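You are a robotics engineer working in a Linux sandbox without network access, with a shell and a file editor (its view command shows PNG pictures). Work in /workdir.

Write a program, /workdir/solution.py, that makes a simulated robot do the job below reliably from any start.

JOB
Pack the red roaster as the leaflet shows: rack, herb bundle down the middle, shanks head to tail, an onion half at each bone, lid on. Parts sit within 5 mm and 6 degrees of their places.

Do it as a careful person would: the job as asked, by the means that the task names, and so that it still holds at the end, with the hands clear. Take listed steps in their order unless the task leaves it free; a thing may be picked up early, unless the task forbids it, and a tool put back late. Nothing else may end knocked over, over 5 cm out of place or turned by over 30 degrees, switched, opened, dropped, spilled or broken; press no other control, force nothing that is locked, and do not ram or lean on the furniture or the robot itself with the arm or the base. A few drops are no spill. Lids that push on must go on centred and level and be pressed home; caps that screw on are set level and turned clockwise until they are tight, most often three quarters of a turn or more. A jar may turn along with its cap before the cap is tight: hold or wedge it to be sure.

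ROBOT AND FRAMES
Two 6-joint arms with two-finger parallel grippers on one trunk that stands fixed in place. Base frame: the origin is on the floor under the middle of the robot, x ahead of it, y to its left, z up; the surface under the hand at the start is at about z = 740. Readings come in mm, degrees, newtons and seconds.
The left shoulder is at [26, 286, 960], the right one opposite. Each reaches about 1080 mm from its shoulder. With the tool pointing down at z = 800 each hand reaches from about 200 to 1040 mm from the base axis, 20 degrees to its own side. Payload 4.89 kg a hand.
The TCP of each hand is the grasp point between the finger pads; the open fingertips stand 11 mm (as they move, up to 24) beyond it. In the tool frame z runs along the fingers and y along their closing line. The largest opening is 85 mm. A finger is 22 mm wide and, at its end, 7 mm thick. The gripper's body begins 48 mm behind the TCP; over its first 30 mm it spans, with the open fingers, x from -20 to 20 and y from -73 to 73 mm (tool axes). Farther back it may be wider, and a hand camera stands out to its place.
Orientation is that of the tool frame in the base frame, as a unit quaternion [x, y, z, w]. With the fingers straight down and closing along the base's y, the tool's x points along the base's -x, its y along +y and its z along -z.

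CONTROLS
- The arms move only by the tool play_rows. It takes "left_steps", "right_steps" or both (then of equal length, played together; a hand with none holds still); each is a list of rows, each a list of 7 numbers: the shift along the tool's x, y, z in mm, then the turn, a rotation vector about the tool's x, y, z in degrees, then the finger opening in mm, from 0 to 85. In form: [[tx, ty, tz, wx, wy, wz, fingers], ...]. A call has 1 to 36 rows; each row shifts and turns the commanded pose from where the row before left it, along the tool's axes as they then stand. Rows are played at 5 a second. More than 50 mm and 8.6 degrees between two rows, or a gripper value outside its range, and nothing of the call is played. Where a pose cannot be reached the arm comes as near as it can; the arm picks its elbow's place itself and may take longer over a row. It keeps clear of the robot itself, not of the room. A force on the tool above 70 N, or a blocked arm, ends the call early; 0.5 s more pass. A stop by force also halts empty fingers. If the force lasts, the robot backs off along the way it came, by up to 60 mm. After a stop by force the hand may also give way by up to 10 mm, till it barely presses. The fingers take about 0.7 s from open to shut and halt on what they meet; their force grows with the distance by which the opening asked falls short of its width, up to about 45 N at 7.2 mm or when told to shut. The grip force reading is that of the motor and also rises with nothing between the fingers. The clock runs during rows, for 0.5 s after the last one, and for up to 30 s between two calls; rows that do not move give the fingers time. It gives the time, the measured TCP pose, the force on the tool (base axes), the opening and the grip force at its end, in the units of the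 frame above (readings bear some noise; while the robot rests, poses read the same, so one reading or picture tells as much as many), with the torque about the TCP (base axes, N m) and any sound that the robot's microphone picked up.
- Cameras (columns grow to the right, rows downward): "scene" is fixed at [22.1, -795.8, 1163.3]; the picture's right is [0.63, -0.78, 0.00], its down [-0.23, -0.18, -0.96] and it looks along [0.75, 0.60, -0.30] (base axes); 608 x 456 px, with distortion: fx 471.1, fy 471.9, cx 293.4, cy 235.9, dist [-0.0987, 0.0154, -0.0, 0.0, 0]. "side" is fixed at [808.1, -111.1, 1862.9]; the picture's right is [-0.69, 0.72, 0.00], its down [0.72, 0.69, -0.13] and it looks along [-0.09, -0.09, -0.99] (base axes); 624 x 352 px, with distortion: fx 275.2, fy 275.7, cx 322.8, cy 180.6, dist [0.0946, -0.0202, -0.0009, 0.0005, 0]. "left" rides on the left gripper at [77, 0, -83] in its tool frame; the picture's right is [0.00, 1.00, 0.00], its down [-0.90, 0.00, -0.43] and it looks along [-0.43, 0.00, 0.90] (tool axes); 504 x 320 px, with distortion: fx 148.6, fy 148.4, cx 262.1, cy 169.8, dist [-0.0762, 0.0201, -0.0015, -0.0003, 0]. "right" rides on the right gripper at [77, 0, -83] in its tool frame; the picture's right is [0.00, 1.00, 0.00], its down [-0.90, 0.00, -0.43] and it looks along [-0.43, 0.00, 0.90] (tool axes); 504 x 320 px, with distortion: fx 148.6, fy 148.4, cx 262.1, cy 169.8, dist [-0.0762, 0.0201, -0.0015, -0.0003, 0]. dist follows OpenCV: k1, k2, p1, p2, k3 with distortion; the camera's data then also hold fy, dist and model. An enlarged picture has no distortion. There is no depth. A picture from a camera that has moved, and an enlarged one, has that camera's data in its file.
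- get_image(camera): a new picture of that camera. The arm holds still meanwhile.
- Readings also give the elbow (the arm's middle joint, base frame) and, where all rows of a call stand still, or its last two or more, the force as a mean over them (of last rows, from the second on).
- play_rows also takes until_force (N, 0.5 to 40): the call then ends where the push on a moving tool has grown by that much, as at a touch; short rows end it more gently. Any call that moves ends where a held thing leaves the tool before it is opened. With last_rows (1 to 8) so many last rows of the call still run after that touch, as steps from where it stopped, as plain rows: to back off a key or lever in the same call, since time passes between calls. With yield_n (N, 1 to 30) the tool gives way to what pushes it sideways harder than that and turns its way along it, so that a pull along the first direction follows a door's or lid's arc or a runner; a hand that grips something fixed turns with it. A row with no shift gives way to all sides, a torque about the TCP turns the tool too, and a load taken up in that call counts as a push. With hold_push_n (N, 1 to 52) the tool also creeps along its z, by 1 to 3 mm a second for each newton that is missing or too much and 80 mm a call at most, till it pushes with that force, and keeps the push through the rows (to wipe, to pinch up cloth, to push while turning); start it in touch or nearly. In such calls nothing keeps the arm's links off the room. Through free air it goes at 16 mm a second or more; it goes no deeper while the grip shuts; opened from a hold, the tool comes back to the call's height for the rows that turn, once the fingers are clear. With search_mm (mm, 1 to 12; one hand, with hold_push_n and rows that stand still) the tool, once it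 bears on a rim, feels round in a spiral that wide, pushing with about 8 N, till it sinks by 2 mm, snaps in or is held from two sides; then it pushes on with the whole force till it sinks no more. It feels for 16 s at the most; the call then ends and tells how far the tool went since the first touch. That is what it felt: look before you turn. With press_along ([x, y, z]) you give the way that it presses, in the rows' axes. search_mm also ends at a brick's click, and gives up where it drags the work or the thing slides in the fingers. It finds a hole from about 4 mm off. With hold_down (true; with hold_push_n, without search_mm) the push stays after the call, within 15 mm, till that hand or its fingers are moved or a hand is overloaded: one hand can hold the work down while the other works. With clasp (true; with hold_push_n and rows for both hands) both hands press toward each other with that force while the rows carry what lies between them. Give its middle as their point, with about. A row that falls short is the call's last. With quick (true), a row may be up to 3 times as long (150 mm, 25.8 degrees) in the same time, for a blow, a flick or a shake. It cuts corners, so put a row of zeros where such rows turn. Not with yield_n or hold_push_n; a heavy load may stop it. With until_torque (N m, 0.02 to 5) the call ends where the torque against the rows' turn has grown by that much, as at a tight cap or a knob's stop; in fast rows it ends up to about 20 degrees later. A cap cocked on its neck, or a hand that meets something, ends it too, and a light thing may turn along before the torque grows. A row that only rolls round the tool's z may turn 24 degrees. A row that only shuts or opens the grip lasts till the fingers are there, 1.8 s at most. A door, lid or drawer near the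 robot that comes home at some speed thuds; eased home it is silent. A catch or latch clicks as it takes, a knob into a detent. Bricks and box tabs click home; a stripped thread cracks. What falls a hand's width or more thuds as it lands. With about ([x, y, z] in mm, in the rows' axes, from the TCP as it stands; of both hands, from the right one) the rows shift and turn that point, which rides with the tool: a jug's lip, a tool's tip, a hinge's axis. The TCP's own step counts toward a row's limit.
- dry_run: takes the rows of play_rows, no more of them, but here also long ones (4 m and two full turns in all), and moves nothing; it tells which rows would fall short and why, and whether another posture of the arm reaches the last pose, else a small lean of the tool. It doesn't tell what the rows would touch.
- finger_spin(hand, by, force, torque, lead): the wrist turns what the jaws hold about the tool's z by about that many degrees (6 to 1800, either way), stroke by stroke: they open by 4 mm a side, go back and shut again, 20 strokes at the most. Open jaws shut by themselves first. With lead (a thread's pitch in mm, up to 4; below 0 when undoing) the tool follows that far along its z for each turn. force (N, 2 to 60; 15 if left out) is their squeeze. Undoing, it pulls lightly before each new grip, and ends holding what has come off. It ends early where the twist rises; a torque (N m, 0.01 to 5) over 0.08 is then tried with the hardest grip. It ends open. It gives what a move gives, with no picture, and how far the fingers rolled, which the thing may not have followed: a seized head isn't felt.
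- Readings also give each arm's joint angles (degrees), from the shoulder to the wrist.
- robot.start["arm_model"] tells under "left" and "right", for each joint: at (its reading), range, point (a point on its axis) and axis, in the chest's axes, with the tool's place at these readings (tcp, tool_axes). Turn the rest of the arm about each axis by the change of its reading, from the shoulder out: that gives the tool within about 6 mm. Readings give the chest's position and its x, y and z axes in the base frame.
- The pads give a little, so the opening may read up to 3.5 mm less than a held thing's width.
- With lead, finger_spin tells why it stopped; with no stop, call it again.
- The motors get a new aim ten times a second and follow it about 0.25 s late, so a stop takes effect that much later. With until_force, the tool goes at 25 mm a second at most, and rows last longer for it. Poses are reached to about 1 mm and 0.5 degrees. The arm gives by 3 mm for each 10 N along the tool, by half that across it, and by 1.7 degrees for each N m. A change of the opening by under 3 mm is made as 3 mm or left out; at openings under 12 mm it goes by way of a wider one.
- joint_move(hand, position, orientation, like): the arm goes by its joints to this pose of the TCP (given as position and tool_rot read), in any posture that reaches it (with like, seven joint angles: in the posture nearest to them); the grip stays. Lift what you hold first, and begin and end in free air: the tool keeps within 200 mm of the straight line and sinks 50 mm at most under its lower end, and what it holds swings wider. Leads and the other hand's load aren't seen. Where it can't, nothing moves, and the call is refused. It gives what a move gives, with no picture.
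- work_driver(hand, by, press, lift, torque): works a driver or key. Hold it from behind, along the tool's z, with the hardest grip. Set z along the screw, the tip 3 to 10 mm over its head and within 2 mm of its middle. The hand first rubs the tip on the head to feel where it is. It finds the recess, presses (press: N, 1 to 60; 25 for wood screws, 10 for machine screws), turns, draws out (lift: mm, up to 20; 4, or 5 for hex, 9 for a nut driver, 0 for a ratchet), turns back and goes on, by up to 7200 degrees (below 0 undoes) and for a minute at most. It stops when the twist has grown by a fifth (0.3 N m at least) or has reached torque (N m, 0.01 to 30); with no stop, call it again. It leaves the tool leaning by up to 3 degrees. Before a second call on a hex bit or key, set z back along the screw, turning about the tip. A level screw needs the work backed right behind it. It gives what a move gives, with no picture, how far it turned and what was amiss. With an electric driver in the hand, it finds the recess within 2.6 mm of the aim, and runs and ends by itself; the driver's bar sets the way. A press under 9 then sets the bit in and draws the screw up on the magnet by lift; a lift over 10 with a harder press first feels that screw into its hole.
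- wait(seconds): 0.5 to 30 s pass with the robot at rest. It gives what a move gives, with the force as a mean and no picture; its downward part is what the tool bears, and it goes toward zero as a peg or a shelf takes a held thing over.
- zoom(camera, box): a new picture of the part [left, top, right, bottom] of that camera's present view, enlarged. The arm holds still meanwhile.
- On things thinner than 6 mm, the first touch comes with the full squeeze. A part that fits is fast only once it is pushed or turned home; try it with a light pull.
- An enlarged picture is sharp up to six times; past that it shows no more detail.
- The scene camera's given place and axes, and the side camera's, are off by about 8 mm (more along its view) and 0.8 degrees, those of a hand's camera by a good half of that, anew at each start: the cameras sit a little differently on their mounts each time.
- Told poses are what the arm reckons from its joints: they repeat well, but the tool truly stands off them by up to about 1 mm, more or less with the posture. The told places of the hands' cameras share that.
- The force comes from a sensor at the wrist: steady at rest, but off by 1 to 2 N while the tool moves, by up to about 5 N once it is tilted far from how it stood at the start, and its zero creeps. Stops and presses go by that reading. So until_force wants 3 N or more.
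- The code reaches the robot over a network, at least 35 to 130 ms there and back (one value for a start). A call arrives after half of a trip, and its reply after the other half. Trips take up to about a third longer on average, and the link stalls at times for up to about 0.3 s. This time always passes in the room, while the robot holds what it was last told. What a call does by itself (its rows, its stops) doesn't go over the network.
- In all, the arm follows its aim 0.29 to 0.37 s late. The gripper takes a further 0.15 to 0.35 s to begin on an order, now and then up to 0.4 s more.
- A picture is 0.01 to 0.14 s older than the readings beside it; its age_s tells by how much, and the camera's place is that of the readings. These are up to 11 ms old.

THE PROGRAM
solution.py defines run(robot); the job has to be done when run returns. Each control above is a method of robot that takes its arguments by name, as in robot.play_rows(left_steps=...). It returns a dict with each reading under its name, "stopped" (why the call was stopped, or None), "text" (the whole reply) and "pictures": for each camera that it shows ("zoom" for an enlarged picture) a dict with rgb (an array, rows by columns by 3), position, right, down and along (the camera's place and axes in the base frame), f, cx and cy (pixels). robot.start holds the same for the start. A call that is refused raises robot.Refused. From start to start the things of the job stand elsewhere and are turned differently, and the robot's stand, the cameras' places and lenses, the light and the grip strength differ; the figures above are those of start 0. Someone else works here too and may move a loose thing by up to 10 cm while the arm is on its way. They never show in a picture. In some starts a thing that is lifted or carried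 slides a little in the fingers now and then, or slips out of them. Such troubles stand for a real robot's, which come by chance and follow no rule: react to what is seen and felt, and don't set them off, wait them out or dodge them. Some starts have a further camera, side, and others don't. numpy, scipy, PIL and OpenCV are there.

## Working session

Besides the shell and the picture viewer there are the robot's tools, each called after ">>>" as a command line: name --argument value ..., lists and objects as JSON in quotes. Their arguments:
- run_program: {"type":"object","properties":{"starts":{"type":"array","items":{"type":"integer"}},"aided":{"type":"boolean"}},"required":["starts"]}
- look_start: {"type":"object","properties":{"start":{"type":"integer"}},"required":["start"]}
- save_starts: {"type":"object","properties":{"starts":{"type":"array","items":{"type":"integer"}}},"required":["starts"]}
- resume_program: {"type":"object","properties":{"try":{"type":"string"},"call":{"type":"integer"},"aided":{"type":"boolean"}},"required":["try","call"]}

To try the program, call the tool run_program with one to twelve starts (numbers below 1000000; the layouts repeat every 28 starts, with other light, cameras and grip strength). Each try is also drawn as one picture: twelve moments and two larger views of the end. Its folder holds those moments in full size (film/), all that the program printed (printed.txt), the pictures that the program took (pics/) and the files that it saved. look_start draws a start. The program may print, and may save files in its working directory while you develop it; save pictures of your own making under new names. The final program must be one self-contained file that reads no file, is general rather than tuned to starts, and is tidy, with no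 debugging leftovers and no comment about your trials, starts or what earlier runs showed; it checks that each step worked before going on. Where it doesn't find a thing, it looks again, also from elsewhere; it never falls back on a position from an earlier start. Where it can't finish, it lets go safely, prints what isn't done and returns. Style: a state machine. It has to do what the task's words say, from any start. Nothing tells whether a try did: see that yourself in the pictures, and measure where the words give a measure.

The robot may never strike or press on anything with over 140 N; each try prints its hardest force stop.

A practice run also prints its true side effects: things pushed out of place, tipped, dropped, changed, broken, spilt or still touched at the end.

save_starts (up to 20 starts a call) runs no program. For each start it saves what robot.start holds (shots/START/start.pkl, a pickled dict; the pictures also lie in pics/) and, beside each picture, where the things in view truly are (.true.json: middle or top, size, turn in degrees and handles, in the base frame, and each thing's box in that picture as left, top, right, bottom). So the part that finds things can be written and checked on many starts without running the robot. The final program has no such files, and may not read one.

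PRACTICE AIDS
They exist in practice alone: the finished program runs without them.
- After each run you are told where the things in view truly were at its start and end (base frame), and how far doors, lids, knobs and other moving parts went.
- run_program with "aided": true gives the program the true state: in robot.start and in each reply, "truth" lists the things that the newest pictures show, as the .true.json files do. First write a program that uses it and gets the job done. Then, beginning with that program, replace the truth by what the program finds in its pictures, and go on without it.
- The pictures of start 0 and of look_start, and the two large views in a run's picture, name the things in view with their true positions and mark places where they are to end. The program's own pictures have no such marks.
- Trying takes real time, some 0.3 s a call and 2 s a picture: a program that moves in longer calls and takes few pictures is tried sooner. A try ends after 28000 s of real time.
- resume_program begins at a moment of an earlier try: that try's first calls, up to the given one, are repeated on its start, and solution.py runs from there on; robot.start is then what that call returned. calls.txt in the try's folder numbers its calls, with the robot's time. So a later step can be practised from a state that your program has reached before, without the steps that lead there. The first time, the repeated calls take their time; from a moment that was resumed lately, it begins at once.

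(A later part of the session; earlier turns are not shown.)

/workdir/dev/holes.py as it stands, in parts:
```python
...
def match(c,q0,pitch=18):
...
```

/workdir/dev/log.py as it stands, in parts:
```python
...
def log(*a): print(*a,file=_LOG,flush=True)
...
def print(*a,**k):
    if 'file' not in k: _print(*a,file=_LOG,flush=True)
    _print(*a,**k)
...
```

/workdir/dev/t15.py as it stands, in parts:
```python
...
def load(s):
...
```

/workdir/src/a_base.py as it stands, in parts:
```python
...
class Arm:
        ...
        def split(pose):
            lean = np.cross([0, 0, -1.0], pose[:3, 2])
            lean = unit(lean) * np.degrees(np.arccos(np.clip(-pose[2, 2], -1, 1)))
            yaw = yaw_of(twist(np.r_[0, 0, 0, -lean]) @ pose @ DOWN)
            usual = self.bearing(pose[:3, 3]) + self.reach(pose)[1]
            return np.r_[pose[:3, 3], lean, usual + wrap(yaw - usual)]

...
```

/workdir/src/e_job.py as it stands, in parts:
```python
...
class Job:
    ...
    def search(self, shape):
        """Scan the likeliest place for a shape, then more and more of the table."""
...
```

```bash
cd /workdir; awk '/^MEASURE t=[0-9]* call 87 /,/^MEASURE t=[0-9]* call 178/' runs/016_start61/log.txt | grep -v stock | grep -E "plan|#|Setback|refit herb" | cut -c1-200; echo ....; awk '/^MEASURE t=[0-9]* call 102 /,/^MEASURE t=[0-9]* call 136/' runs/016_start77/log.txt | grep -E "plan|#|Setback|refit herb" | cut -c1-200;  awk '/^MEASURE t=[0-9]* call 306 /,/^MEASURE t=[0-9]* call 331/' runs/016_start77/log.txt | grep -E "plan|#|Setback|refit herb" | cut -c1-200; echo; awk '/^MEASURE t=[0-9]* call 387 /,/^MEASURE t=[0-9]* call 426/' runs/016_start77/log.txt | grep -E "plan|#|Setback|refit shank" | cut -c1-200
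```

```text
   refit herb bundle True level (982.0,187.4,749.0 y21.2 p-0.0 r-0.0)  ERR(-1.0,0.4,-0.0 y0.2 t0) share 0.92 free (982.1,187.3,748.7 y21.3 p-0.3 r0.0) flat 0.90
   plan hold (-15.4,0.0,19.0 y0.0 p-10.0 r0.0) w19.5 goal (717.9,67.3,749.0 y0.0 p-0.0 r0.0) margins 8 8 room 12.0/12.0
    #94 l 21 rows ask 35.5 -> [958.4, 178.1, 826.5] F [0.5, 0.1, -1.2] w 35.2 f 0.0 
    #96 l 24 rows ask 35.5 -> [966.7, 181.0, 776.0] F [0.0, -0.1, 0.5] w 35.2 f 0.1 stopped in row 23 (left hand): the force on the tool changed by as much as was asked; the 
Setback: the fingers met something on their way to the herb bundle
    #97 l 3 rows ask 41.2 -> [966.7, 181.0, 776.1] F [0.4, -0.1, -0.2] w 41.2 f 0.1 
   refit herb bundle True level (982.0,187.1,749.0 y21.4 p-0.0 r0.0)  ERR(-1.0,0.1,-0.0 y0.4 t0) share 0.91 free (982.1,187.1,748.8 y21.5 p-0.4 r-0.0) flat 0.89
   plan hold (-15.4,0.0,19.0 y0.0 p-10.0 r0.0) w19.5 goal (717.9,67.3,749.0 y-30.0 p-0.0 r0.0) margins 8 8 room 12.0/12.0
    #111 l 21 rows ask 35.5 -> [958.1, 178.0, 828.6] F [1.1, -0.5, -0.5] w 35.2 f 0.0 
    #113 l 25 rows ask 35.5 -> [966.7, 180.4, 776.1] F [0.9, 0.0, -1.2] w 35.2 f 0.0 stopped in row 24 (left hand): the force on the tool changed by as much as was asked; the 
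Setback: the fingers met something on their way to the herb bundle
    #114 l 3 rows ask 41.2 -> [966.7, 180.4, 776.2] F [1.2, 0.2, -1.2] w 41.2 f 0.0 
   refit herb bundle True level (982.0,187.2,749.0 y21.3 p-0.0 r0.0)  ERR(-1.0,0.2,-0.0 y0.3 t0) share 0.91 free (982.0,187.2,748.7 y21.3 p-0.2 r-0.0) flat 0.90
   plan hold (-15.4,0.0,19.0 y0.0 p-10.0 r0.0) w19.5 goal (717.9,67.3,749.0 y-30.0 p-0.0 r0.0) margins 8 8 room 12.0/12.0
    #128 l 21 rows ask 35.5 -> [958.1, 177.1, 826.6] F [0.3, -0.6, -0.7] w 35.2 f 0.0 
    #130 l 24 rows ask 35.5 -> [967.2, 179.2, 776.2] F [1.0, 0.0, -1.0] w 35.2 f 0.4 stopped in row 24 (left hand): the force on the tool changed by as much as was asked; the 
Setback: the fingers met something on their way to the herb bundle
    #131 l 3 rows ask 41.2 -> [967.2, 179.2, 776.2] F [0.4, 0.3, -0.9] w 41.2 f 0.1 
   refit herb bundle True level (981.7,187.7,749.0 y21.3 p-0.0 r0.0)  ERR(-1.3,0.7,-0.0 y0.3 t0) share 0.91 free (981.9,187.7,748.4 y21.3 p-0.1 r0.0) flat 0.89
   plan hold (-15.8,0.0,21.5 y0.0 p-10.0 r0.0) w19.5 goal (717.9,67.3,749.0 y-60.0 p-0.0 r0.0) margins 8 8 room 12.0/12.0
    #145 l 21 rows ask 35.5 -> [957.1, 178.4, 828.0] F [0.2, -0.5, -0.4] w 35.2 f 0.0 
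    #147 l 24 rows ask 35.5 -> [965.2, 182.0, 776.2] F [0.6, -0.9, 0.0] w 35.2 f 0.3 stopped in row 24 (left hand): the force on the tool changed by as much as was asked; the 
Setback: the fingers met something on their way to the herb bundle
    #148 l 3 rows ask 41.2 -> [965.1, 182.0, 776.2] F [0.8, -0.9, -0.7] w 41.2 f 0.0 
   refit herb bundle True level (981.9,187.6,749.0 y21.2 p-0.0 r0.0)  ERR(-1.1,0.6,-0.0 y0.2 t0) share 0.92 free (982.0,187.5,748.7 y21.3 p-0.3 r-0.0) flat 0.91
   plan hold (-7.5,0.0,20.5 y0.0 p-20.0 r0.0) w19.5 goal (717.9,67.3,749.0 y180.0 p-0.0 r0.0) margins 8 8 room 12.0/12.0
    #162 l 21 rows ask 35.5 -> [956.1, 177.0, 825.7] F [-0.1, 0.0, -0.4] w 35.2 f 0.1 
    #164 l 24 rows ask 35.5 -> [974.8, 184.5, 769.2] F [0.8, 0.3, -0.1] w 35.2 f 0.0 
    #165 l 3 rows ask 20.5 -> [974.9, 184.6, 769.4] F [1.1, 0.6, -0.1] w 20.8 f 0.5 
    #166 l 3 rows ask 17.5 -> [974.9, 184.6, 769.5] F [0.8, 0.2, -0.3] w 19.6 f 5.6 
    #167 l 3 rows ask 20.7 -> [974.9, 184.6, 769.5] F [1.0, 0.5, -0.6] w 19.6 f 6.5 
    #168 l 3 rows ask 15.9 -> [974.9, 184.6, 769.5] F [0.9, 0.5, -0.7] w 19.2 f 11.8 
    #173 l 36 rows ask 15.9 -> [731.1, 66.6, 804.9] F [1.3, 0.3, -1.4] w 19.2 f 12.5 
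    #174 l 9 rows ask 15.9 -> [731.5, 66.5, 779.0] F [1.6, 0.3, -1.3] w 19.2 f 11.9 
    #175 l 23 rows ask 15.9 -> [731.2, 66.7, 771.4] F [1.2, 0.3, -1.3] w 19.2 f 11.9 stopped in row 14 (left hand): the force on the tool changed by as much as was asked; the 
    #176 l 3 rows ask 36.2 -> [731.3, 66.7, 771.4] F [1.1, 0.4, -1.1] w 36.4 f 0.1 
....
   refit herb bundle True level (929.4,232.3,749.0 y100.6 p-0.0 r-0.0)  ERR(-0.6,1.3,-0.0 y-0.4 t60) share 0.94 free (929.5,232.3,748.7 y100.7 p-0.2 r-0.0) flat 0.95
   plan hold (-0.0,0.0,19.3 y0.0 p-0.0 r0.0) w19.5 goal (690.7,68.3,749.0 y0.0 p-0.0 r0.0) margins 8 8 room 12.0/12.0
    #109 l 21 rows ask 35.5 -> [928.9, 232.7, 828.2] F [0.3, 0.7, 0.3] w 35.3 f 0.1 
    #111 l 24 rows ask 35.5 -> [929.2, 232.6, 775.2] F [-0.8, 1.3, 0.9] w 35.3 f 0.2 stopped in row 24 (left hand): the force on the tool changed by as much as was asked; the 
Setback: the fingers met something on their way to the herb bundle
    #112 l 3 rows ask 41.3 -> [929.2, 232.6, 775.2] F [-1.0, 1.2, 0.7] w 41.2 f 0.2 
   refit herb bundle True level (929.4,232.4,749.0 y100.7 p-0.0 r0.0)  ERR(-0.6,1.4,-0.0 y-0.3 t60) share 0.95 free (929.5,232.4,748.5 y100.7 p-0.1 r-0.0) flat 0.94
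   plan hold (-0.0,0.0,19.3 y0.0 p-0.0 r0.0) w19.5 goal (690.7,68.3,749.0 y-30.0 p-0.0 r0.0) margins 8 8 room 12.0/12.0
    #126 l 21 rows ask 35.5 -> [929.3, 232.7, 827.5] F [0.2, 0.4, 0.8] w 35.3 f 0.0 
    #128 l 24 rows ask 35.5 -> [929.4, 232.3, 775.3] F [-0.8, 0.4, 2.3] w 35.3 f 0.8 stopped in row 24 (left hand): the force on the tool changed by as much as was asked; the 
Setback: the fingers met something on their way to the herb bundle
    #129 l 3 rows ask 41.3 -> [929.4, 232.3, 775.3] F [-0.3, 0.5, 1.2] w 41.2 f 0.0 
   refit herb bundle True level (929.3,232.5,749.0 y100.6 p-0.0 r0.0)  ERR(-0.7,1.5,-0.0 y-0.4 t60) share 0.94 free (929.4,232.4,748.5 y100.6 p-0.0 r-0.0) flat 0.93
   plan hold (12.0,0.0,19.3 y0.0 p-0.0 r0.0) w19.5 goal (690.7,68.3,749.0 y-120.0 p-0.0 r0.0) margins 8 8 room 12.0/12.0
    #313 l 21 rows ask 35.5 -> [931.8, 220.1, 827.4] F [-0.1, 0.1, 0.6] w 35.7 f 0.2 
    #315 l 24 rows ask 35.5 -> [932.0, 220.0, 769.5] F [-1.0, 0.7, 4.0] w 35.7 f 0.8 
    #316 l 3 rows ask 20.5 -> [932.0, 220.5, 767.5] F [0.1, 0.4, 1.5] w 20.8 f 0.0 
    #317 l 3 rows ask 17.5 -> [932.0, 220.5, 767.6] F [0.1, 0.9, 1.3] w 19.1 f 9.4 
    #318 l 3 rows ask 20.7 -> [932.0, 220.5, 767.2] F [0.3, 0.9, 0.4] w 21.6 f 0.2 
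    #319 l 3 rows ask 16.9 -> [932.0, 220.4, 767.4] F [0.0, 0.8, 1.1] w 19.5 f 9.1 
    #320 l 3 rows ask 20.1 -> [932.0, 220.5, 767.4] F [0.1, 1.0, 0.8] w 19.5 f 8.4 
    #321 l 3 rows ask 16.1 -> [932.0, 220.5, 767.4] F [0.2, 1.0, 0.9] w 19.1 f 11.1 
    #326 l 36 rows ask 16.1 -> [686.0, 58.0, 804.8] F [-0.2, 0.2, 1.1] w 19.1 f 10.9 
    #327 l 10 rows ask 16.1 -> [686.1, 57.8, 776.3] F [-0.1, 0.5, 1.4] w 19.1 f 11.1 
    #328 l 23 rows ask 16.1 -> [685.7, 58.5, 768.9] F [-0.2, -0.4, 1.4] w 19.1 f 11.0 stopped in row 16 (left hand): the force on the tool changed by as much as was asked; the 
    #329 l 3 rows ask 36.1 -> [685.7, 58.5, 769.0] F [0.0, -0.5, 0.6] w 35.9 f 0.1 

   refit shank True NOTLEVEL (562.2,362.6,762.1 y-133.5 p11.4 r96.8)  ERR(-0.8,0.6,1.1 y0.5 t103) share 0.80 free (562.2,362.6,762.1 y-133.5 p11.4 r96.8)
   plan hold (-8.0,18.0,1.5 y180.0 p0.0 r75.8) w52.0 goal (690.7,68.3,768.4 y150.0 p-0.0 r40.8) margins 8 8 room 12.0/7.8
    #393 r 24 rows ask 68.0 -> [488.6, 413.1, 904.5] F [0.4, -0.7, -0.6] w 68.0 f 0.1 
    #395 r 36 rows ask 68.0 -> [491.1, 411.7, 901.4] F [-0.1, -0.8, -0.6] w 68.0 f 0.1 
    #396 r 25 rows ask 68.0 -> [491.1, 411.7, 901.4] F [-0.1, -0.6, -0.8] w 68.0 f 0.1 
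    #397 r 3 rows ask 53.0 -> [491.1, 411.7, 901.4] F [0.2, -0.8, -0.8] w 52.7 f 0.1 
    #398 r 3 rows ask 50.0 -> [491.1, 411.7, 901.4] F [0.1, -0.6, -0.5] w 50.0 f 0.0 
    #399 r 3 rows ask 47.0 -> [491.1, 411.7, 901.4] F [0.1, -0.8, -0.8] w 46.8 f 0.1 
    #400 r 3 rows ask 44.0 -> [491.1, 411.7, 901.4] F [0.2, -0.6, -0.8] w 44.1 f 0.1 
    #401 r 3 rows ask 41.0 -> [491.1, 411.7, 901.4] F [0.2, -0.7, -0.9] w 40.7 f 0.2 
    #402 r 3 rows ask 38.0 -> [491.1, 411.7, 901.4] F [-0.1, -0.7, -0.9] w 37.6 f 0.1 
Setback: the fingers have not closed on the shank as they should
   refit shank True level (733.1,-79.9,779.2 y-0.1 p0.0 r-0.0)  ERR(0.1,-1.9,0.2 y0.9 t0) share 0.74 free (733.4,-79.4,778.1 y0.2 p1.3 r-7.0) flat 0.73
   refit shank True NOTLEVEL (562.3,362.6,762.2 y-133.5 p11.2 r94.8)  ERR(-0.7,0.6,1.2 y0.5 t103) share 0.81 free (562.3,362.6,762.2 y-133.5 p11.2 r94.8)
   plan hold (5.0,18.0,3.1 y180.0 p0.0 r73.8) w47.4 goal (690.7,68.3,768.5 y150.0 p-0.0 r38.8) margins 8 8 room 12.0/12.0
    #412 r 24 rows ask 63.4 -> [488.9, 413.7, 904.2] F [0.6, -0.5, -0.7] w 64.0 f 0.1 
    #414 r 36 rows ask 63.4 -> [494.5, 408.7, 892.8] F [0.4, -0.8, -0.7] w 63.6 f 0.1 
    #415 r 25 rows ask 63.4 -> [494.5, 408.7, 892.8] F [0.5, -0.9, -0.6] w 63.6 f 0.1 
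    #416 r 3 rows ask 48.4 -> [494.5, 408.7, 892.8] F [0.5, -0.5, -0.7] w 48.7 f 0.1 
    #417 r 3 rows ask 45.4 -> [494.5, 408.7, 892.8] F [0.4, -0.8, -0.7] w 45.6 f 0.0 
    #418 r 3 rows ask 42.4 -> [494.5, 408.7, 892.8] F [0.5, -0.8, -0.5] w 42.8 f 0.0 
    #419 r 3 rows ask 39.4 -> [494.5, 408.7, 892.8] F [0.5, -0.7, -0.8] w 39.7 f 0.0 
    #420 r 3 rows ask 36.4 -> [494.5, 408.7, 892.8] F [0.3, -0.7, -0.7] w 36.8 f 0.1 
    #421 r 3 rows ask 33.4 -> [494.5, 408.8, 892.8] F [0.5, -0.6, -0.6] w 33.6 f 0.0 
Setback: the fingers have not closed on the shank as they should
   refit shank True level (733.2,-79.8,779.2 y0.0 p0.0 r0.0)  ERR(0.2,-1.8,0.2 y1.0 t0) share 0.73 free (733.5,-79.6,778.7 y0.3 p1.5 r-3.0) flat 0.74
```

```bash
cd /workdir; cat > dev/grips.py <<'E'
import sys,re
for d in sys.argv[1:]:
    print('==',d)
    L=open(d+'/log.txt').read().split('\n')
    for i,l in enumerate(L):
        if l.startswith('CARRY') and ' shank ' in l:
            pl=[x for x in L[:i] if x.startswith('   plan')][-1]
            last=[x for x in L[:i] if x.startswith('    #')][-1]
            nxt=L[i+1]
            print(l.split()[3],l.split()[-1][0],re.search(r'hold (\(.*?\) w[\d.]+)',pl).group(1),re.search(r'ask [\d.]+',last).group(0),re.search(r' w .*?f [\d.]+',last).group(0),'LOST' if 'left the' in nxt else (re.search(r'delta \[.*?\]',nxt) or re.search('.*',nxt)).group(0)[:60])
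E
python3 dev/grips.py runs/015* runs/016*
```

```text
== runs/015_start0
149 r (-22.0,2.0,8.8 y0.0 p-0.0 r-4.0) w53.4 ask 49.0  w 51.5 f 12.8 delta [ 2.4 -1.1 -1.4 -0.1 -2.  -0.8]
172 r (15.0,-3.5,15.9 y-0.0 p-0.0 r14.0) w38.1 ask 36.0  w 38.9 f 11.9 delta [-0.2 -0.4 -0.1 -0.1 -1.9 -0.6]
201 r (-22.0,1.8,8.8 y0.0 p-0.0 r-3.0) w53.4 ask 48.8  w 51.5 f 11.7 delta [ 2.3 -0.8 -2.1 -0.1 -2.9 -0.4]
225 r (-22.0,1.6,8.8 y0.0 p-0.0 r-2.0) w53.4 ask 49.0  w 51.5 f 11.9 delta [ 1.4 -0.9 -1.2 -0.  -3.   0.4]
249 r (-22.0,0.7,8.8 y-0.0 p-0.0 r2.0) w53.4 ask 49.1  w 51.5 f 12.1 delta [ 2.  -1.2 -2.9 -0.1 -2.5 -0.6]
271 r (-22.0,0.7,8.8 y-0.0 p-0.0 r2.0) w53.4 ask 49.7  w 52.1 f 10.0 delta [ 1.3 -0.5 -2.2 -0.  -2.5  0.6]
293 r (-22.0,1.5,8.8 y0.0 p-0.0 r-1.8) w53.4 ask 49.3  w 51.5 f 11.3 delta [ 2.1 -0.9 -2.6 -0.1 -2.3  0. ]
317 r (-22.0,1.5,8.8 y0.0 p-0.0 r-1.8) w53.4 ask 49.0  w 51.5 f 12.1 delta [ 2.  -1.  -2.1 -0.1 -2.2 -0.5]
341 r (-22.0,1.6,8.8 y0.0 p-0.0 r-2.0) w53.4 ask 49.2  w 51.5 f 11.8 delta [ 1.9 -0.8 -2.4 -0.  -2.7  0.1]
365 r (-22.0,1.1,8.8 y0.0 p-0.0 r-0.0) w53.4 ask 48.6  w 51.2 f 10.7 delta [ 2.3 -0.9  0.1 -0.1 -2.6 -0.9]
389 r (-22.0,0.7,8.8 y-0.0 p-0.0 r2.0) w53.4 ask 48.5  w 51.2 f 14.2 delta [ 2.3 -0.9 -2.  -0.1 -3.4 -0.4]
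413 r (-22.0,0.7,8.8 y-0.0 p-0.0 r1.8) w53.4 ask 48.6  w 51.2 f 14.0 delta [ 1.5 -0.9 -3.3 -0.1 -2.9 -0.2]
434 r (-22.0,1.6,8.8 y0.0 p-0.0 r-1.9) w53.4 ask 48.4  w 51.2 f 14.1 delta [ 1.7 -0.9 -2.8 -0.1 -2.7 -0.4]
457 r (15.0,-3.5,15.9 y180.0 p-0.0 r-14.0) w38.1 ask 36.1  w 38.4 f 11.9 delta [-2.6  1.2 -1.6  0.  -4.3 -0.2]
== runs/016_start30
150 r (15.0,-3.5,15.9 y-0.0 p-0.0 r14.0) w38.1 ask 36.7  w 39.2 f 10.0 LOST
174 r (-22.0,13.0,7.7 y180.0 p-0.0 r45.9) w53.7 ask 48.2  w 50.8 f 11.2 delta [-0.3  0.   0.2 -0.  -0.2  0.1]
194 r (15.0,-3.5,15.9 y180.0 p-0.0 r-14.0) w38.1 ask 36.1  w 38.4 f 10.9 delta [-10.1  -0.1  -0.6  -0.    9.   -1.1]
236 r (15.0,-3.5,15.9 y180.0 p-0.0 r-14.0) w38.1 ask 36.1  w 39.2 f 14.6 delta [-1.7  0.6 -2.   0.  -3.1 -1.7]
265 r (18.8,16.8,4.5 y-11.1 p4.6 r-67.6) w41.3 ask 37.4  w 40.4 f 11.6 delta [-0.8 -0.6  1.3 -0.1 -0.7 -0.2]
288 r (-25.4,5.1,12.0 y3.0 p-11.6 r-14.6) w53.4 ask 47.7  w 50.0 f 10.6 delta [ 0.3 -1.  -1.4 -0.1 -0.3  0.1]
309 r (15.0,-3.5,15.9 y-0.0 p-0.0 r14.0) w38.1 ask 36.6  w 39.2 f 11.3 delta [-1.   0.4 -0.3  0.  -1.8 -1.4]
== runs/016_start61
221 r (15.0,-3.5,15.9 y-0.0 p-0.0 r14.0) w38.1 ask 35.9  w 39.2 f 10.0 LOST
247 r (-25.4,-4.6,11.3 y-4.3 p-11.2 r21.3) w53.6 ask 45.5  w 48.8 f 10.1 delta [ 0.4 -0.1 -0.7 -0.  -1.8 -0.2]
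269 r (15.0,-3.5,15.9 y-0.0 p-0.0 r14.0) w38.1 ask 35.4  w 38.8 f 11.0 LOST
292 r (15.0,-3.5,15.9 y-0.0 p-0.0 r14.0) w38.1 ask 35.2  w 38.0 f 10.5 LOST
316 r (-2.3,16.9,-2.7 y25.0 p1.4 r-93.1) w49.0 ask 42.5  w 45.2 f 11.1 delta [-1.4 -0.6  1.5  0.1  1.5  4.1]
340 r (-24.6,9.4,5.3 y8.2 p-8.8 r-43.2) w53.7 ask 48.5  w 52.0 f 12.3 LOST
368 r (-22.0,7.6,11.5 y0.0 p-0.0 r-23.0) w53.4 ask 46.5  w 50.0 f 12.8 delta [ 1.1 -1.7 -1.8 -0.1 -3.6  0.1]
390 r (15.0,-3.5,15.9 y-0.0 p-0.0 r14.0) w38.1 ask 35.2  w 38.0 f 10.4 LOST
416 r (15.0,-3.5,15.9 y-0.0 p-0.0 r14.0) w38.1 ask 34.9  w 38.4 f 11.1 LOST
440 r (-22.0,17.3,0.5 y180.0 p0.0 r80.1) w52.8 ask 47.7  w 51.2 f 10.1 delta [ 0.4 -0.  -1.2  0.  -1.7  1.7]
463 r (-22.0,14.2,6.2 y180.0 p-0.0 r52.8) w53.9 ask 47.9  w 50.8 f 10.4 delta [-0.3  0.3 -1.   0.  -1.2 -0.7]
486 r (15.0,-3.5,15.9 y180.0 p-0.0 r-14.0) w38.1 ask 36.0  w 39.2 f 10.9 LOST
511 r (-25.4,17.0,0.3 y11.9 p-1.9 r-81.1) w52.7 ask 47.0  w 50.4 f 12.4 delta [ 1.6 -0.2 -0.1  0.  -1.2  0.3]
535 r (-22.0,8.5,11.1 y0.0 p-0.0 r-26.4) w53.4 ask 47.5  w 50.4 f 10.2 LOST
559 r (15.0,-3.5,15.9 y-0.0 p-0.0 r14.0) w38.1 ask 35.4  w 38.8 f 13.0 delta [-0.4  0.2 -1.6 -0.  -2.1 -0.9]
591 l (-22.0,1.1,8.8 y180.0 p-0.0 r0.0) w53.4 ask 47.8  w 51.2 f 13.0 delta [-0.8  0.6 -3.4  0.   1.7  0.1]
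615 r (15.0,-3.5,15.9 y180.0 p-0.0 r-14.0) w38.1 ask 35.6  w 38.8 f 12.4 delta [-2.3  0.9 -2.1  0.  -3.6 -1.1]
== runs/016_start64
== runs/016_start76
139 r (11.1,-3.1,15.5 y-2.9 p-11.6 r14.3) w38.7 ask 34.3  w 39.3 f 10.5 delta [ 0.1  0.7 -1.1  0.1 -1.9  2.3]
171 l (-22.0,1.1,8.8 y180.0 p-0.0 r-0.0) w53.4 ask 46.7  w 51.5 f 11.2 delta [-2.4  0.8 -3.3  0.   2.5  0.4]
197 r (18.9,-3.4,15.5 y-177.1 p-11.6 r-14.3) w38.1 ask 34.3  w 38.7 f 9.5 LOST
223 r (-22.0,16.1,-10.4 y180.0 p0.0 r115.1) w53.8 ask 46.0  w 50.7 f 11.6 delta [ 1.   0.1  0.6 -0.   0.1 -0.1]
249 r (5.0,17.2,5.4 y180.0 p0.0 r65.8) w47.1 ask 40.9  w 45.5 f 10.3 delta [-2.  -0.1  3.   0.  -0.9  1.6]
276 r (-22.0,8.8,10.9 y180.0 p-0.0 r27.6) w53.5 ask 45.1  w 49.9 f 11.2 delta [-1.4 -0.1  0.1 -0.1 -3.8  0.4]
300 r (18.9,-3.4,15.5 y-177.1 p-11.6 r-14.3) w38.1 ask 33.7  w 38.0 f 10.2 LOST
686 r (-24.6,3.6,8.3 y2.4 p-11.8 r-11.7) w53.4 ask 46.8  w 51.5 f 11.3 delta [ 2.2  0.3 -3.1 -0.   5.1 -0.6]
1457 r (-8.0,-10.8,9.1 y-180.0 p-0.0 r-43.9) w52.8 ask 43.8  w 48.1 f 8.3 delta [-1.8 -0.2 -0.1 -0.   0.2  0.9]
1513 r (15.0,-3.5,15.9 y180.0 p-0.0 r-14.0) w38.1 ask 34.9  w 40.0 f 10.0 LOST
1539 r (-16.7,2.5,7.6 y176.7 p-24.8 r7.7) w53.4 ask 46.9  w 51.5 f 11.4 delta [-3.4 -0.1 -3.  -0.   1.7 -0.6]
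1564 r (15.0,-3.5,15.9 y180.0 p-0.0 r-14.0) w38.1 ask 35.0  w 40.0 f 10.3 delta [-0.5  0.1 -3.9  0.  -1.9 -0.4]
1595 r (5.0,1.7,12.0 y-0.0 p-0.0 r0.0) w44.3 ask 38.0  w 42.9 f 10.1 delta [ 0.1  0.4 -3.   0.  -3.4  0.4]
1630 r (15.0,4.7,11.6 y0.0 p-0.0 r-14.0) w37.8 ask 34.2  w 38.7 f 9.8 delta [ 2.6  0.  -1.5 -0.   1.8  0.1]
1664 r (15.0,-8.8,-19.2 y-0.0 p0.0 r149.3) w38.8 ask 36.5  w 41.1 f 9.9 delta [-0.3 -0.3  1.2 -0.1  4.1  1.7]
1696 l (-22.0,-8.5,-16.9 y-0.0 p0.0 r143.7) w53.6 ask 44.8  w 49.7 f 10.0 delta [-0.8 -0.4 -2.1 -0.  -1.2 -1.9]
1729 l (-25.4,-10.3,7.5 y-8.6 p-8.4 r46.2) w54.0 ask 45.6  w 50.7 f 11.1 delta [ 0.5  0.4 -0.6  0.  -0.4 -0.1]
1755 r (15.0,-3.5,15.9 y-0.0 p-0.0 r14.0) w38.1 ask 34.7  w 39.5 f 10.0 LOST
== runs/016_start77
372 r (15.0,-3.5,15.9 y-0.0 p-0.0 r14.0) w38.1 ask 35.7  w 38.4 f 14.1 delta [ 0.2  0.8 -0.8  0.  -1.8  0.3]
456 r (-8.0,18.3,0.3 y180.0 p0.0 r80.8) w51.5 ask 46.5  w 48.3 f 12.4 delta [-0.2 -0.3 -0.1  0.  -1.1  1.7]
478 r (15.0,12.3,11.6 y180.0 p-0.0 r38.8) w39.4 ask 36.7  w 38.9 f 10.4 delta [-3.2 -0.9  0.2 -0.  -0.3  1.8]
500 r (15.0,-3.5,15.9 y180.0 p-0.0 r-14.0) w38.1 ask 35.5  w 38.0 f 12.3 delta [-2.5  0.4 -1.6  0.  -1.4 -2.1]
== runs/016_start81
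121 r (15.0,-3.5,15.9 y-0.0 p-0.0 r14.0) w38.1 ask 36.1  w 38.9 f 15.0 LOST
142 r (15.0,-3.5,15.9 y-0.0 p-0.0 r14.0) w38.1 ask 36.1  w 38.3 f 10.4 LOST
169 l (-22.0,-0.8,8.6 y-0.0 p-0.0 r8.9) w53.5 ask 46.6  w 49.7 f 11.2 LOST
196 l (-22.0,1.1,8.8 y0.0 p-0.0 r-0.0) w53.4 ask 48.5  w 51.1 f 13.2 delta [ 1.  -1.4 -0.8 -0.1 -2.4  0.5]
218 r (15.0,-3.5,15.9 y-0.0 p-0.0 r14.0) w38.1 ask 36.8  w 38.9 f 10.7 LOST
239 r (-8.0,17.7,-6.9 y0.0 p0.0 r-105.0) w51.5 ask 46.5  w 48.8 f 12.4 LOST
266 r (-25.4,16.4,1.5 y11.6 p-3.3 r-74.5) w53.7 ask 47.7  w 50.8 f 12.4 delta [-1.1 -0.1 -3.1 -0.  -0.  -0.1]
288 r (5.0,10.4,13.3 y0.0 p-0.0 r-30.0) w45.1 ask 41.8  w 43.9 f 11.4 delta [ 0.8 -0.1 -1.9 -0.1  0.9  1.3]
308 r (15.0,-3.5,15.9 y-0.0 p-0.0 r14.0) w38.1 ask 36.1  w 38.3 f 10.6 LOST
331 r (-25.5,17.3,-0.5 y12.0 p-1.0 r-85.3) w51.9 ask 48.2  w 50.8 f 11.9 LOST
356 r (-25.5,17.0,0.1 y11.9 p-1.7 r-81.8) w52.6 ask 47.6  w 50.8 f 13.8 delta [ 1.4 -0.  -2.5  0.   0.1  0.3]
379 r (-8.0,9.8,12.7 y0.0 p-0.0 r-28.2) w52.3 ask 46.2  w 48.8 f 11.3 delta [ 0.9  0.6 -3.2  0.  -3.   0.2]
401 r (15.0,-3.5,15.9 y-0.0 p-0.0 r14.0) w38.1 ask 35.5  w 38.0 f 12.7 delta [-1.7  2.2 -1.5  0.1 -2.9  1.6]
431 l (-22.0,1.1,8.8 y0.0 p-0.0 r-0.0) w53.4 ask 48.6  w 51.7 f 12.2 delta [ 2.6  0.5 -3.   0.  -3.2  0.5]
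452 r (15.0,-3.5,15.9 y180.0 p-0.0 r-14.0) w38.1 ask 36.1  w 38.0 f 10.2 LOST
479 r (-22.0,15.9,3.3 y180.0 p0.0 r65.7) w54.2 ask 49.1  w 51.7 f 11.5 delta [-0.3 -0.1 -0.2 -0.  -1.2  1.9]
502 r (-8.0,14.9,8.1 y180.0 p-0.0 r50.3) w52.6 ask 46.4  w 48.8 f 12.1 delta [-0.2 -0.2  0.8 -0.  -1.1  0.3]
534 r (18.9,-3.4,15.5 y-177.1 p-11.6 r-14.3) w38.1 ask 34.0  w 36.7 f 13.7 LOST
559 r (-18.6,16.3,1.8 y168.5 p-3.5 r73.2) w53.8 ask 48.4  w 51.1 f 10.8 delta [-0.7 -0.1 -0.6  0.  -1.3  2.2]
587 l (-8.0,15.5,7.3 y180.0 p-0.0 r53.3) w52.7 ask 47.0  w 49.7 f 12.8 delta [-1.   0.5 -1.5 -0.  -1.3 -0.2]
610 r (18.9,-3.4,15.5 y-177.1 p-11.6 r-14.3) w38.1 ask 34.8  w 37.3 f 10.4 LOST
631 r (-22.0,1.1,8.8 y180.0 p-0.0 r-0.0) w53.4 ask 51.4  w 50.8 f 27.0 LOST
658 r (-22.0,1.1,8.8 y180.0 p-0.0 r0.0) w53.4 ask 48.6  w 51.7 f 12.5 delta [-1.9  0.1 -2.6  0.   3.2  0.9]
679 r (15.0,-3.5,15.9 y180.0 p-0.0 r-14.0) w38.1 ask 36.6  w 39.2 f 13.2 LOST
702 r (15.0,-3.5,15.9 y180.0 p-0.0 r-14.0) w38.1 ask 36.1  w 39.2 f 14.0 delta [-1.  -0.2 -2.9 -0.   2.5 -0.2]
```

```bash
cd /workdir; cat runs/016_start64/printed.txt | tail -20; sed -n 90,104p runs/016_start64/calls.txt | cut -c1-250; awk '/^MEASURE t=[0-9]* call 621 /,/^MEASURE t=[0-9]* call 644/' runs/016_start81/log.txt | grep -E "plan|#|Setback" | cut -c1-200
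cat > dev/show.py <<'E'
import sys,pickle,numpy as np,cv2
from PIL import Image
ims=[]
for a in sys.argv[1:]:
    d,idx=a.split(':');D=pickle.load(open('/workdir/runs/%s/data.pkl'%d,'rb'))
    for i in idx.split(','):
        im=np.array(D[int(i)]['picture']['rgb']).copy();im=cv2.resize(im,(630,400),interpolation=cv2.INTER_AREA)
        cv2.putText(im,'%s %s %s'%(d[4:],i,D[int(i)]['label']),(5,18),0,0.55,(255,255,0),2);ims.append(im)
c=2 if len(ims)<=4 else 3
while len(ims)%c: ims.append(ims[0]*0)
Image.fromarray(np.vstack([np.hstack(ims[i:i+c]) for i in range(0,len(ims),c)])).save('/workdir/pics/m.png')
E
python3 dev/show.py 016_start64:29,30,39,41 016_start61:35 016_start77:43
```

```text
Setback: stopped in row 6 (left hand): the held thing left the tool; the commanded pose is now the measured one
Setback: stopped in row 3 (left hand): the held thing left the tool; the commanded pose is now the measured one
Setback: the fingers have not closed on the herb bundle as they should
Setback: the fingers have not closed on the herb bundle as they should
The herb bundle is not where it was.
Cannot go on: no herb bundle is to be seen
Not in place: herb bundle, left shank, right shank, far onion half, near onion half, lid
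90 181.8 s zoom
91 183.6 s play_rows
92 183.7 s zoom
93 187.1 s play_rows
94 191.5 s play_rows
95 191.7 s zoom
96 197.5 s play_rows
97 199.0 s play_rows
98 201.1 s play_rows
99 202.2 s play_rows
100 203.6 s play_rows
101 205.3 s play_rows
102 206.9 s play_rows
103 208.5 s play_rows
104 211.4 s play_rows
   plan hold (-22.0,1.1,8.8 y180.0 p-0.0 r-0.0) w53.4 goal (788.6,59.1,766.0 y150.0 p-0.0 r0.0) margins 8 8 room 12.0/12.0
    #627 r 19 rows ask 69.4 -> [760.7, 72.5, 833.7] F [1.6, 0.1, 0.6] w 69.7 f 0.0 
    #629 r 24 rows ask 69.4 -> [760.9, 72.4, 773.2] F [1.7, 0.4, 0.6] w 69.7 f 0.1 
    #630 r 3 rows ask 54.4 -> [760.9, 72.3, 773.2] F [1.7, 0.4, 0.5] w 54.7 f 0.0 
    #631 r 3 rows ask 51.4 -> [761.0, 72.4, 773.7] F [2.1, 0.5, 1.5] w 50.8 f 27.0 
    #632 r 8 rows ask 51.4 -> [760.4, 72.2, 819.2] F [1.4, -0.2, 0.2] w 51.7 f 0.1 stopped in row 3 (right hand): the held thing left the tool; the commanded pose is now the
Setback: stopped in row 3 (right hand): the held thing left the tool; the commanded pose is now the measured one
    #633 r 3 rows ask 48.4 -> [760.6, 72.1, 819.1] F [1.8, 0.1, 0.0] w 48.4 f 0.0 
    #634 r 3 rows ask 54.4 -> [760.7, 72.1, 819.1] F [1.7, 0.3, 0.0] w 54.4 f 0.1 
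```

View /workdir/pics/m.png

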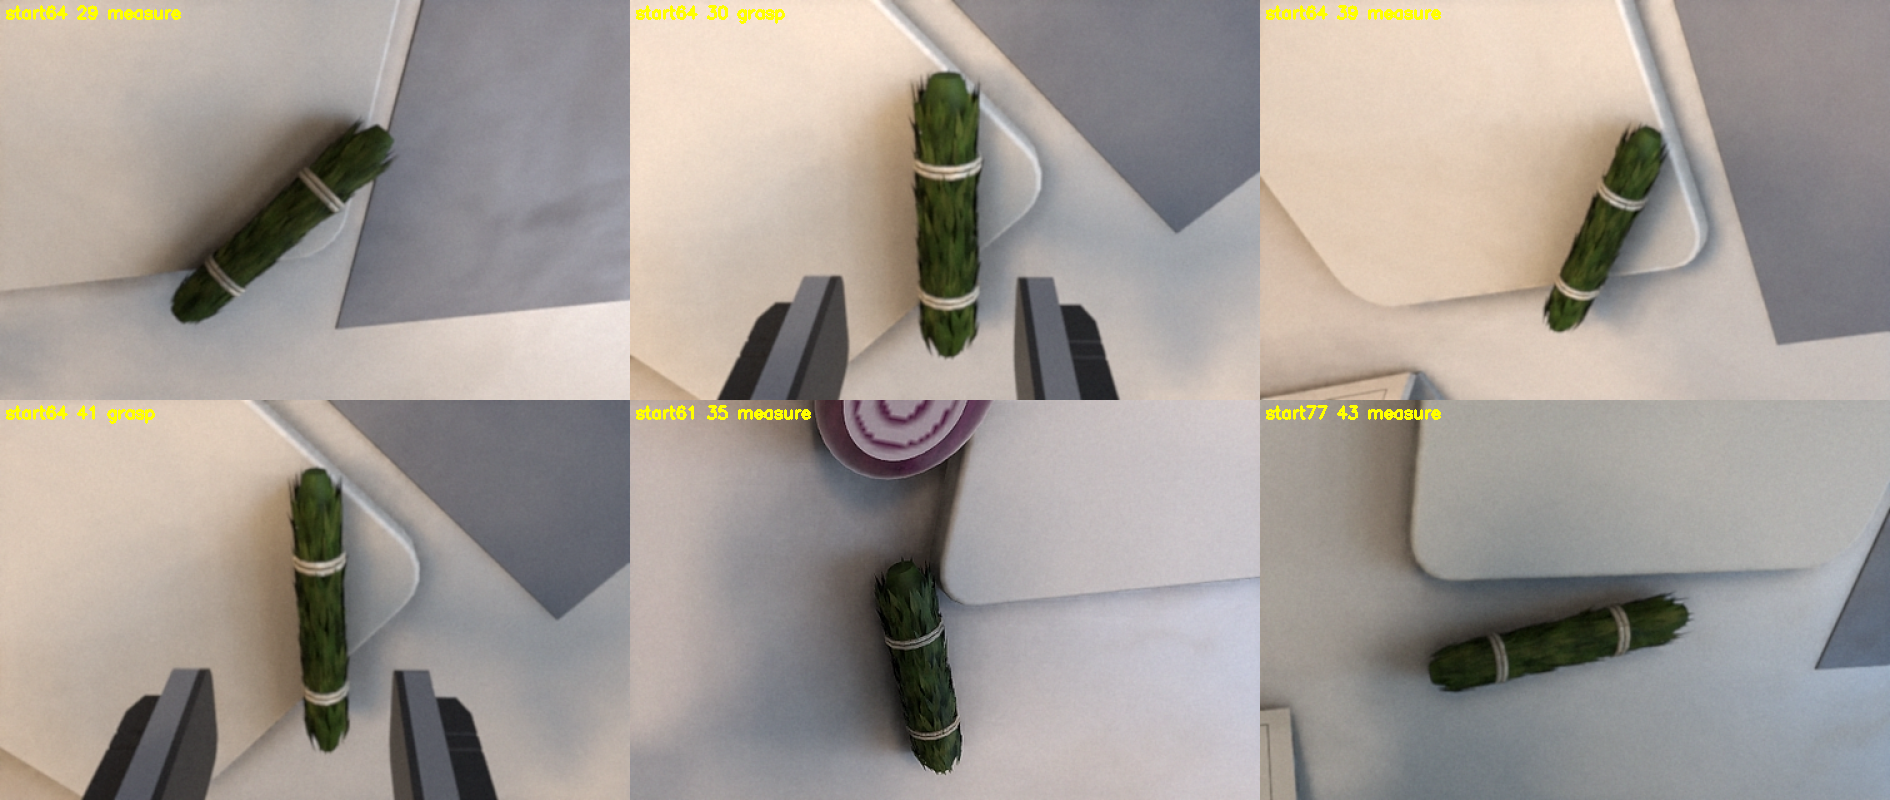

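```bash
cd /workdir; cat > dev/fing.py <<'E'
import sys,re,glob
rows=[]
for d in sorted(glob.glob('runs/01[56]_*')):
    T={int(l.split()[0]):float(l.split()[1]) for l in open(d+'/calls.txt') if l[0].isdigit()}
    prev=None;what=''
    for l in open(d+'/log.txt'):
        if l.startswith('GRASP'): what=l.split()[6]
        m=re.match(r'    #(\d+) (.) (\d+) rows ask ([\d.]+).* w ([\d.]+) f ([\d.]+)(.*)',l)
        if not m: continue
        n,ask,w,f=int(m[1]),float(m[4]),float(m[5]),float(m[6])
        if m[3]=='3' and prev and prev[0]==n-1 and n in T and what in('shank','herb','onion'):
            rows.append((d[-2:],n,what,prev[2],prev[3],ask,w,f,T[n]-T[n-1],'STOP' if m[7].strip() else ''))
        prev=(n,ask,w,f)
import collections
print(len(rows))
first=[r for r in rows if r[4]<1.5 and r[7]>1.5]
print('first touches',len(first))
for k in('herb','onion','shank'):
  print(k)
  for r in sorted([r for r in first if r[2]==k],key=lambda r:r[6]-r[5])[::(1 if k=='herb' else 3)]: print('  %s #%d from %.1f ask %.1f w %.1f short %.1f f %.1f  dt %.1f %s'%(r[0],r[1],r[3],r[5],r[6],r[6]-r[5],r[7],r[8],r[9]))
E
python3 dev/fing.py
```

```text
874
first touches 212
herb
  64 #98 from 20.8 ask 17.5 w 18.0 short 0.5 f 27.7  dt 2.1 STOP
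  76 #77 from 24.7 ask 22.0 w 22.9 short 0.9 f 2.0  dt 1.5 
  64 #179 from 14.8 ask 11.5 w 12.4 short 0.9 f 1.6  dt 1.4 
  t0 #71 from 19.9 ask 17.5 w 18.8 short 1.3 f 4.8  dt 1.3 
  77 #317 from 20.8 ask 17.5 w 19.1 short 1.6 f 9.4  dt 1.3 
  81 #71 from 20.3 ask 17.5 w 19.3 short 1.8 f 8.1  dt 2.3 
  81 #94 from 20.9 ask 17.5 w 19.3 short 1.8 f 3.7  dt 2.0 
  76 #1477 from 20.8 ask 17.5 w 19.5 short 2.0 f 4.3  dt 1.3 
  77 #342 from 20.8 ask 17.5 w 19.5 short 2.0 f 7.7  dt 1.3 
  t0 #94 from 20.7 ask 17.5 w 19.6 short 2.1 f 9.1  dt 1.3 
  t0 #118 from 20.4 ask 17.5 w 19.6 short 2.1 f 6.1  dt 2.2 
  30 #95 from 20.8 ask 17.5 w 19.6 short 2.1 f 6.2  dt 1.3 
  30 #120 from 20.8 ask 17.5 w 19.6 short 2.1 f 8.1  dt 1.4 
  61 #166 from 20.8 ask 17.5 w 19.6 short 2.1 f 5.6  dt 1.8 
  61 #189 from 20.8 ask 17.5 w 19.6 short 2.1 f 6.7  dt 1.3 
  64 #71 from 20.4 ask 17.5 w 19.6 short 2.1 f 10.7  dt 1.8 
  81 #73 from 20.9 ask 16.5 w 18.7 short 2.2 f 10.6  dt 2.1 
  76 #104 from 20.8 ask 17.5 w 20.0 short 2.5 f 3.7  dt 1.3 
  77 #319 from 21.6 ask 16.9 w 19.5 short 2.6 f 9.1  dt 1.7 
  77 #344 from 21.6 ask 16.4 w 19.1 short 2.7 f 11.0  dt 1.8 
  t0 #73 from 21.3 ask 15.7 w 18.5 short 2.8 f 10.6  dt 1.8 
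  76 #1416 from 20.8 ask 17.5 w 20.3 short 2.8 f 4.7  dt 1.5 
  64 #135 from 15.6 ask 10.8 w 13.7 short 2.9 f 9.2  dt 1.5 
  76 #79 from 25.5 ask 19.5 w 22.4 short 2.9 f 4.0  dt 1.7 
  30 #97 from 21.6 ask 16.1 w 19.2 short 3.1 f 9.0  dt 2.0 
  30 #122 from 21.6 ask 16.5 w 19.6 short 3.1 f 8.5  dt 1.8 
  81 #96 from 20.3 ask 15.4 w 18.7 short 3.3 f 12.6  dt 1.9 
  t0 #120 from 20.7 ask 16.0 w 19.3 short 3.3 f 10.3  dt 1.7 
  61 #191 from 21.6 ask 16.2 w 19.6 short 3.4 f 9.6  dt 1.7 
onion
  t0 #778 from 42.8 ask 40.5 w 40.3 short -0.2 f 1.9  dt 1.3 
  t0 #510 from 46.5 ask 43.5 w 45.1 short 1.6 f 5.7  dt 1.3 
  t0 #690 from 46.8 ask 43.5 w 45.1 short 1.6 f 4.5  dt 1.3 
  61 #641 from 46.4 ask 43.5 w 45.2 short 1.7 f 4.4  dt 1.4 
  t0 #668 from 46.5 ask 43.0 w 44.8 short 1.8 f 5.3  dt 1.3 
  t0 #734 from 46.5 ask 43.5 w 45.6 short 2.1 f 6.6  dt 1.3 
  81 #801 from 43.2 ask 40.5 w 42.8 short 2.3 f 8.2  dt 1.3 
  30 #359 from 43.6 ask 40.5 w 43.2 short 2.7 f 8.4  dt 1.4 
  t0 #648 from 46.5 ask 42.0 w 45.1 short 3.1 f 12.2  dt 1.5 
  t0 #512 from 47.9 ask 41.9 w 45.1 short 3.2 f 13.1  dt 1.5 
  t0 #827 from 47.6 ask 41.8 w 45.1 short 3.3 f 12.1  dt 1.6 
  t0 #600 from 41.2 ask 37.5 w 40.9 short 3.4 f 14.0  dt 1.8 
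  t0 #579 from 47.9 ask 42.1 w 45.6 short 3.5 f 11.8  dt 1.5 
  t0 #484 from 44.5 ask 38.0 w 41.7 short 3.7 f 16.7  dt 1.6 
shank
  81 #631 from 54.7 ask 51.4 w 50.8 short -0.6 f 27.0  dt 1.3 
  61 #410 from 54.0 ask 39.1 w 39.6 short 0.5 f 2.2  dt 1.7 
  61 #531 from 54.8 ask 51.4 w 52.0 short 0.6 f 2.1  dt 1.3 
  81 #260 from 54.7 ask 51.7 w 52.4 short 0.7 f 2.5  dt 1.3 
  30 #148 from 54.0 ask 39.1 w 40.0 short 0.9 f 2.7  dt 1.9 
  61 #555 from 54.4 ask 39.1 w 40.0 short 0.9 f 2.0  dt 1.9 
  81 #555 from 54.7 ask 51.8 w 52.7 short 0.9 f 2.7  dt 1.3 
  61 #243 from 52.0 ask 48.6 w 49.6 short 1.0 f 3.6  dt 1.9 
  76 #1749 from 54.1 ask 39.1 w 40.3 short 1.2 f 3.2  dt 1.7 
  61 #482 from 54.4 ask 39.1 w 40.4 short 1.3 f 2.4  dt 3.1 STOP
  81 #192 from 54.4 ask 51.4 w 52.7 short 1.3 f 3.9  dt 1.3 
  81 #286 from 46.1 ask 43.1 w 44.5 short 1.4 f 6.6  dt 1.3 
  t0 #221 from 54.0 ask 51.4 w 52.9 short 1.5 f 5.1  dt 1.4 
  t0 #313 from 54.0 ask 51.4 w 52.9 short 1.5 f 5.1  dt 1.4 
  61 #336 from 55.2 ask 51.7 w 53.2 short 1.5 f 4.2  dt 2.1 STOP
  81 #530 from 39.6 ask 36.1 w 37.6 short 1.5 f 6.1  dt 1.2 
  76 #1589 from 45.2 ask 42.3 w 43.9 short 1.6 f 2.7  dt 1.3 
  76 #1558 from 49.9 ask 39.1 w 40.8 short 1.7 f 3.1  dt 1.8 
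  t0 #337 from 55.2 ask 51.4 w 53.2 short 1.8 f 6.3  dt 1.8 STOP
  76 #680 from 54.9 ask 51.4 w 53.3 short 1.9 f 2.6  dt 1.3 
  30 #261 from 42.4 ask 39.3 w 41.2 short 1.9 f 7.5  dt 2.1 
  61 #314 from 47.2 ask 44.0 w 46.0 short 2.0 f 6.1  dt 1.7 
  t0 #455 from 42.3 ask 36.8 w 38.9 short 2.1 f 8.9  dt 1.5 
  81 #329 from 53.3 ask 49.9 w 52.0 short 2.1 f 5.3  dt 2.6 
  61 #412 from 42.4 ask 36.6 w 38.8 short 2.2 f 7.9  dt 1.7 
  81 #142 from 40.0 ask 36.1 w 38.3 short 2.2 f 10.4  dt 2.1 
  t0 #293 from 55.7 ask 49.3 w 51.5 short 2.2 f 11.3  dt 1.7 
  81 #429 from 54.7 ask 49.8 w 52.0 short 2.2 f 7.1  dt 2.1 
  30 #263 from 42.8 ask 38.1 w 40.4 short 2.3 f 9.0  dt 1.7 
  61 #388 from 39.6 ask 36.1 w 38.4 short 2.3 f 8.6  dt 1.7 
  t0 #170 from 42.8 ask 36.9 w 39.2 short 2.3 f 8.7  dt 1.7 
  t0 #223 from 55.2 ask 49.7 w 52.1 short 2.4 f 9.5  dt 1.7 
  61 #364 from 52.4 ask 48.4 w 50.8 short 2.4 f 7.2  dt 1.5 
  30 #150 from 42.8 ask 36.7 w 39.2 short 2.5 f 10.0  dt 2.4 
  61 #613 from 42.8 ask 36.7 w 39.2 short 2.5 f 7.7  dt 1.7 
  81 #167 from 52.7 ask 47.2 w 49.7 short 2.5 f 9.9  dt 2.5 
  81 #656 from 54.7 ask 49.5 w 52.0 short 2.5 f 8.7  dt 1.9 
  t0 #199 from 55.7 ask 49.5 w 52.1 short 2.6 f 9.1  dt 1.7 
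  61 #557 from 42.8 ask 36.6 w 39.2 short 2.6 f 7.3  dt 1.8 
  81 #679 from 42.8 ask 36.6 w 39.2 short 2.6 f 13.2  dt 2.5 
  t0 #387 from 55.7 ask 49.4 w 52.1 short 2.7 f 8.4  dt 1.7 
  81 #559 from 53.3 ask 48.4 w 51.1 short 2.7 f 10.8  dt 2.4 
  61 #509 from 54.8 ask 48.3 w 51.2 short 2.9 f 6.8  dt 1.8 
  61 #338 from 56.0 ask 49.7 w 52.8 short 3.1 f 7.3  dt 1.7 
  81 #702 from 48.8 ask 36.1 w 39.2 short 3.1 f 14.0  dt 2.1 
  76 #135 from 40.8 ask 36.7 w 40.0 short 3.3 f 5.3  dt 1.6 
  81 #120 from 54.4 ask 39.1 w 42.8 short 3.7 f 1.6  dt 2.2 STOP
```

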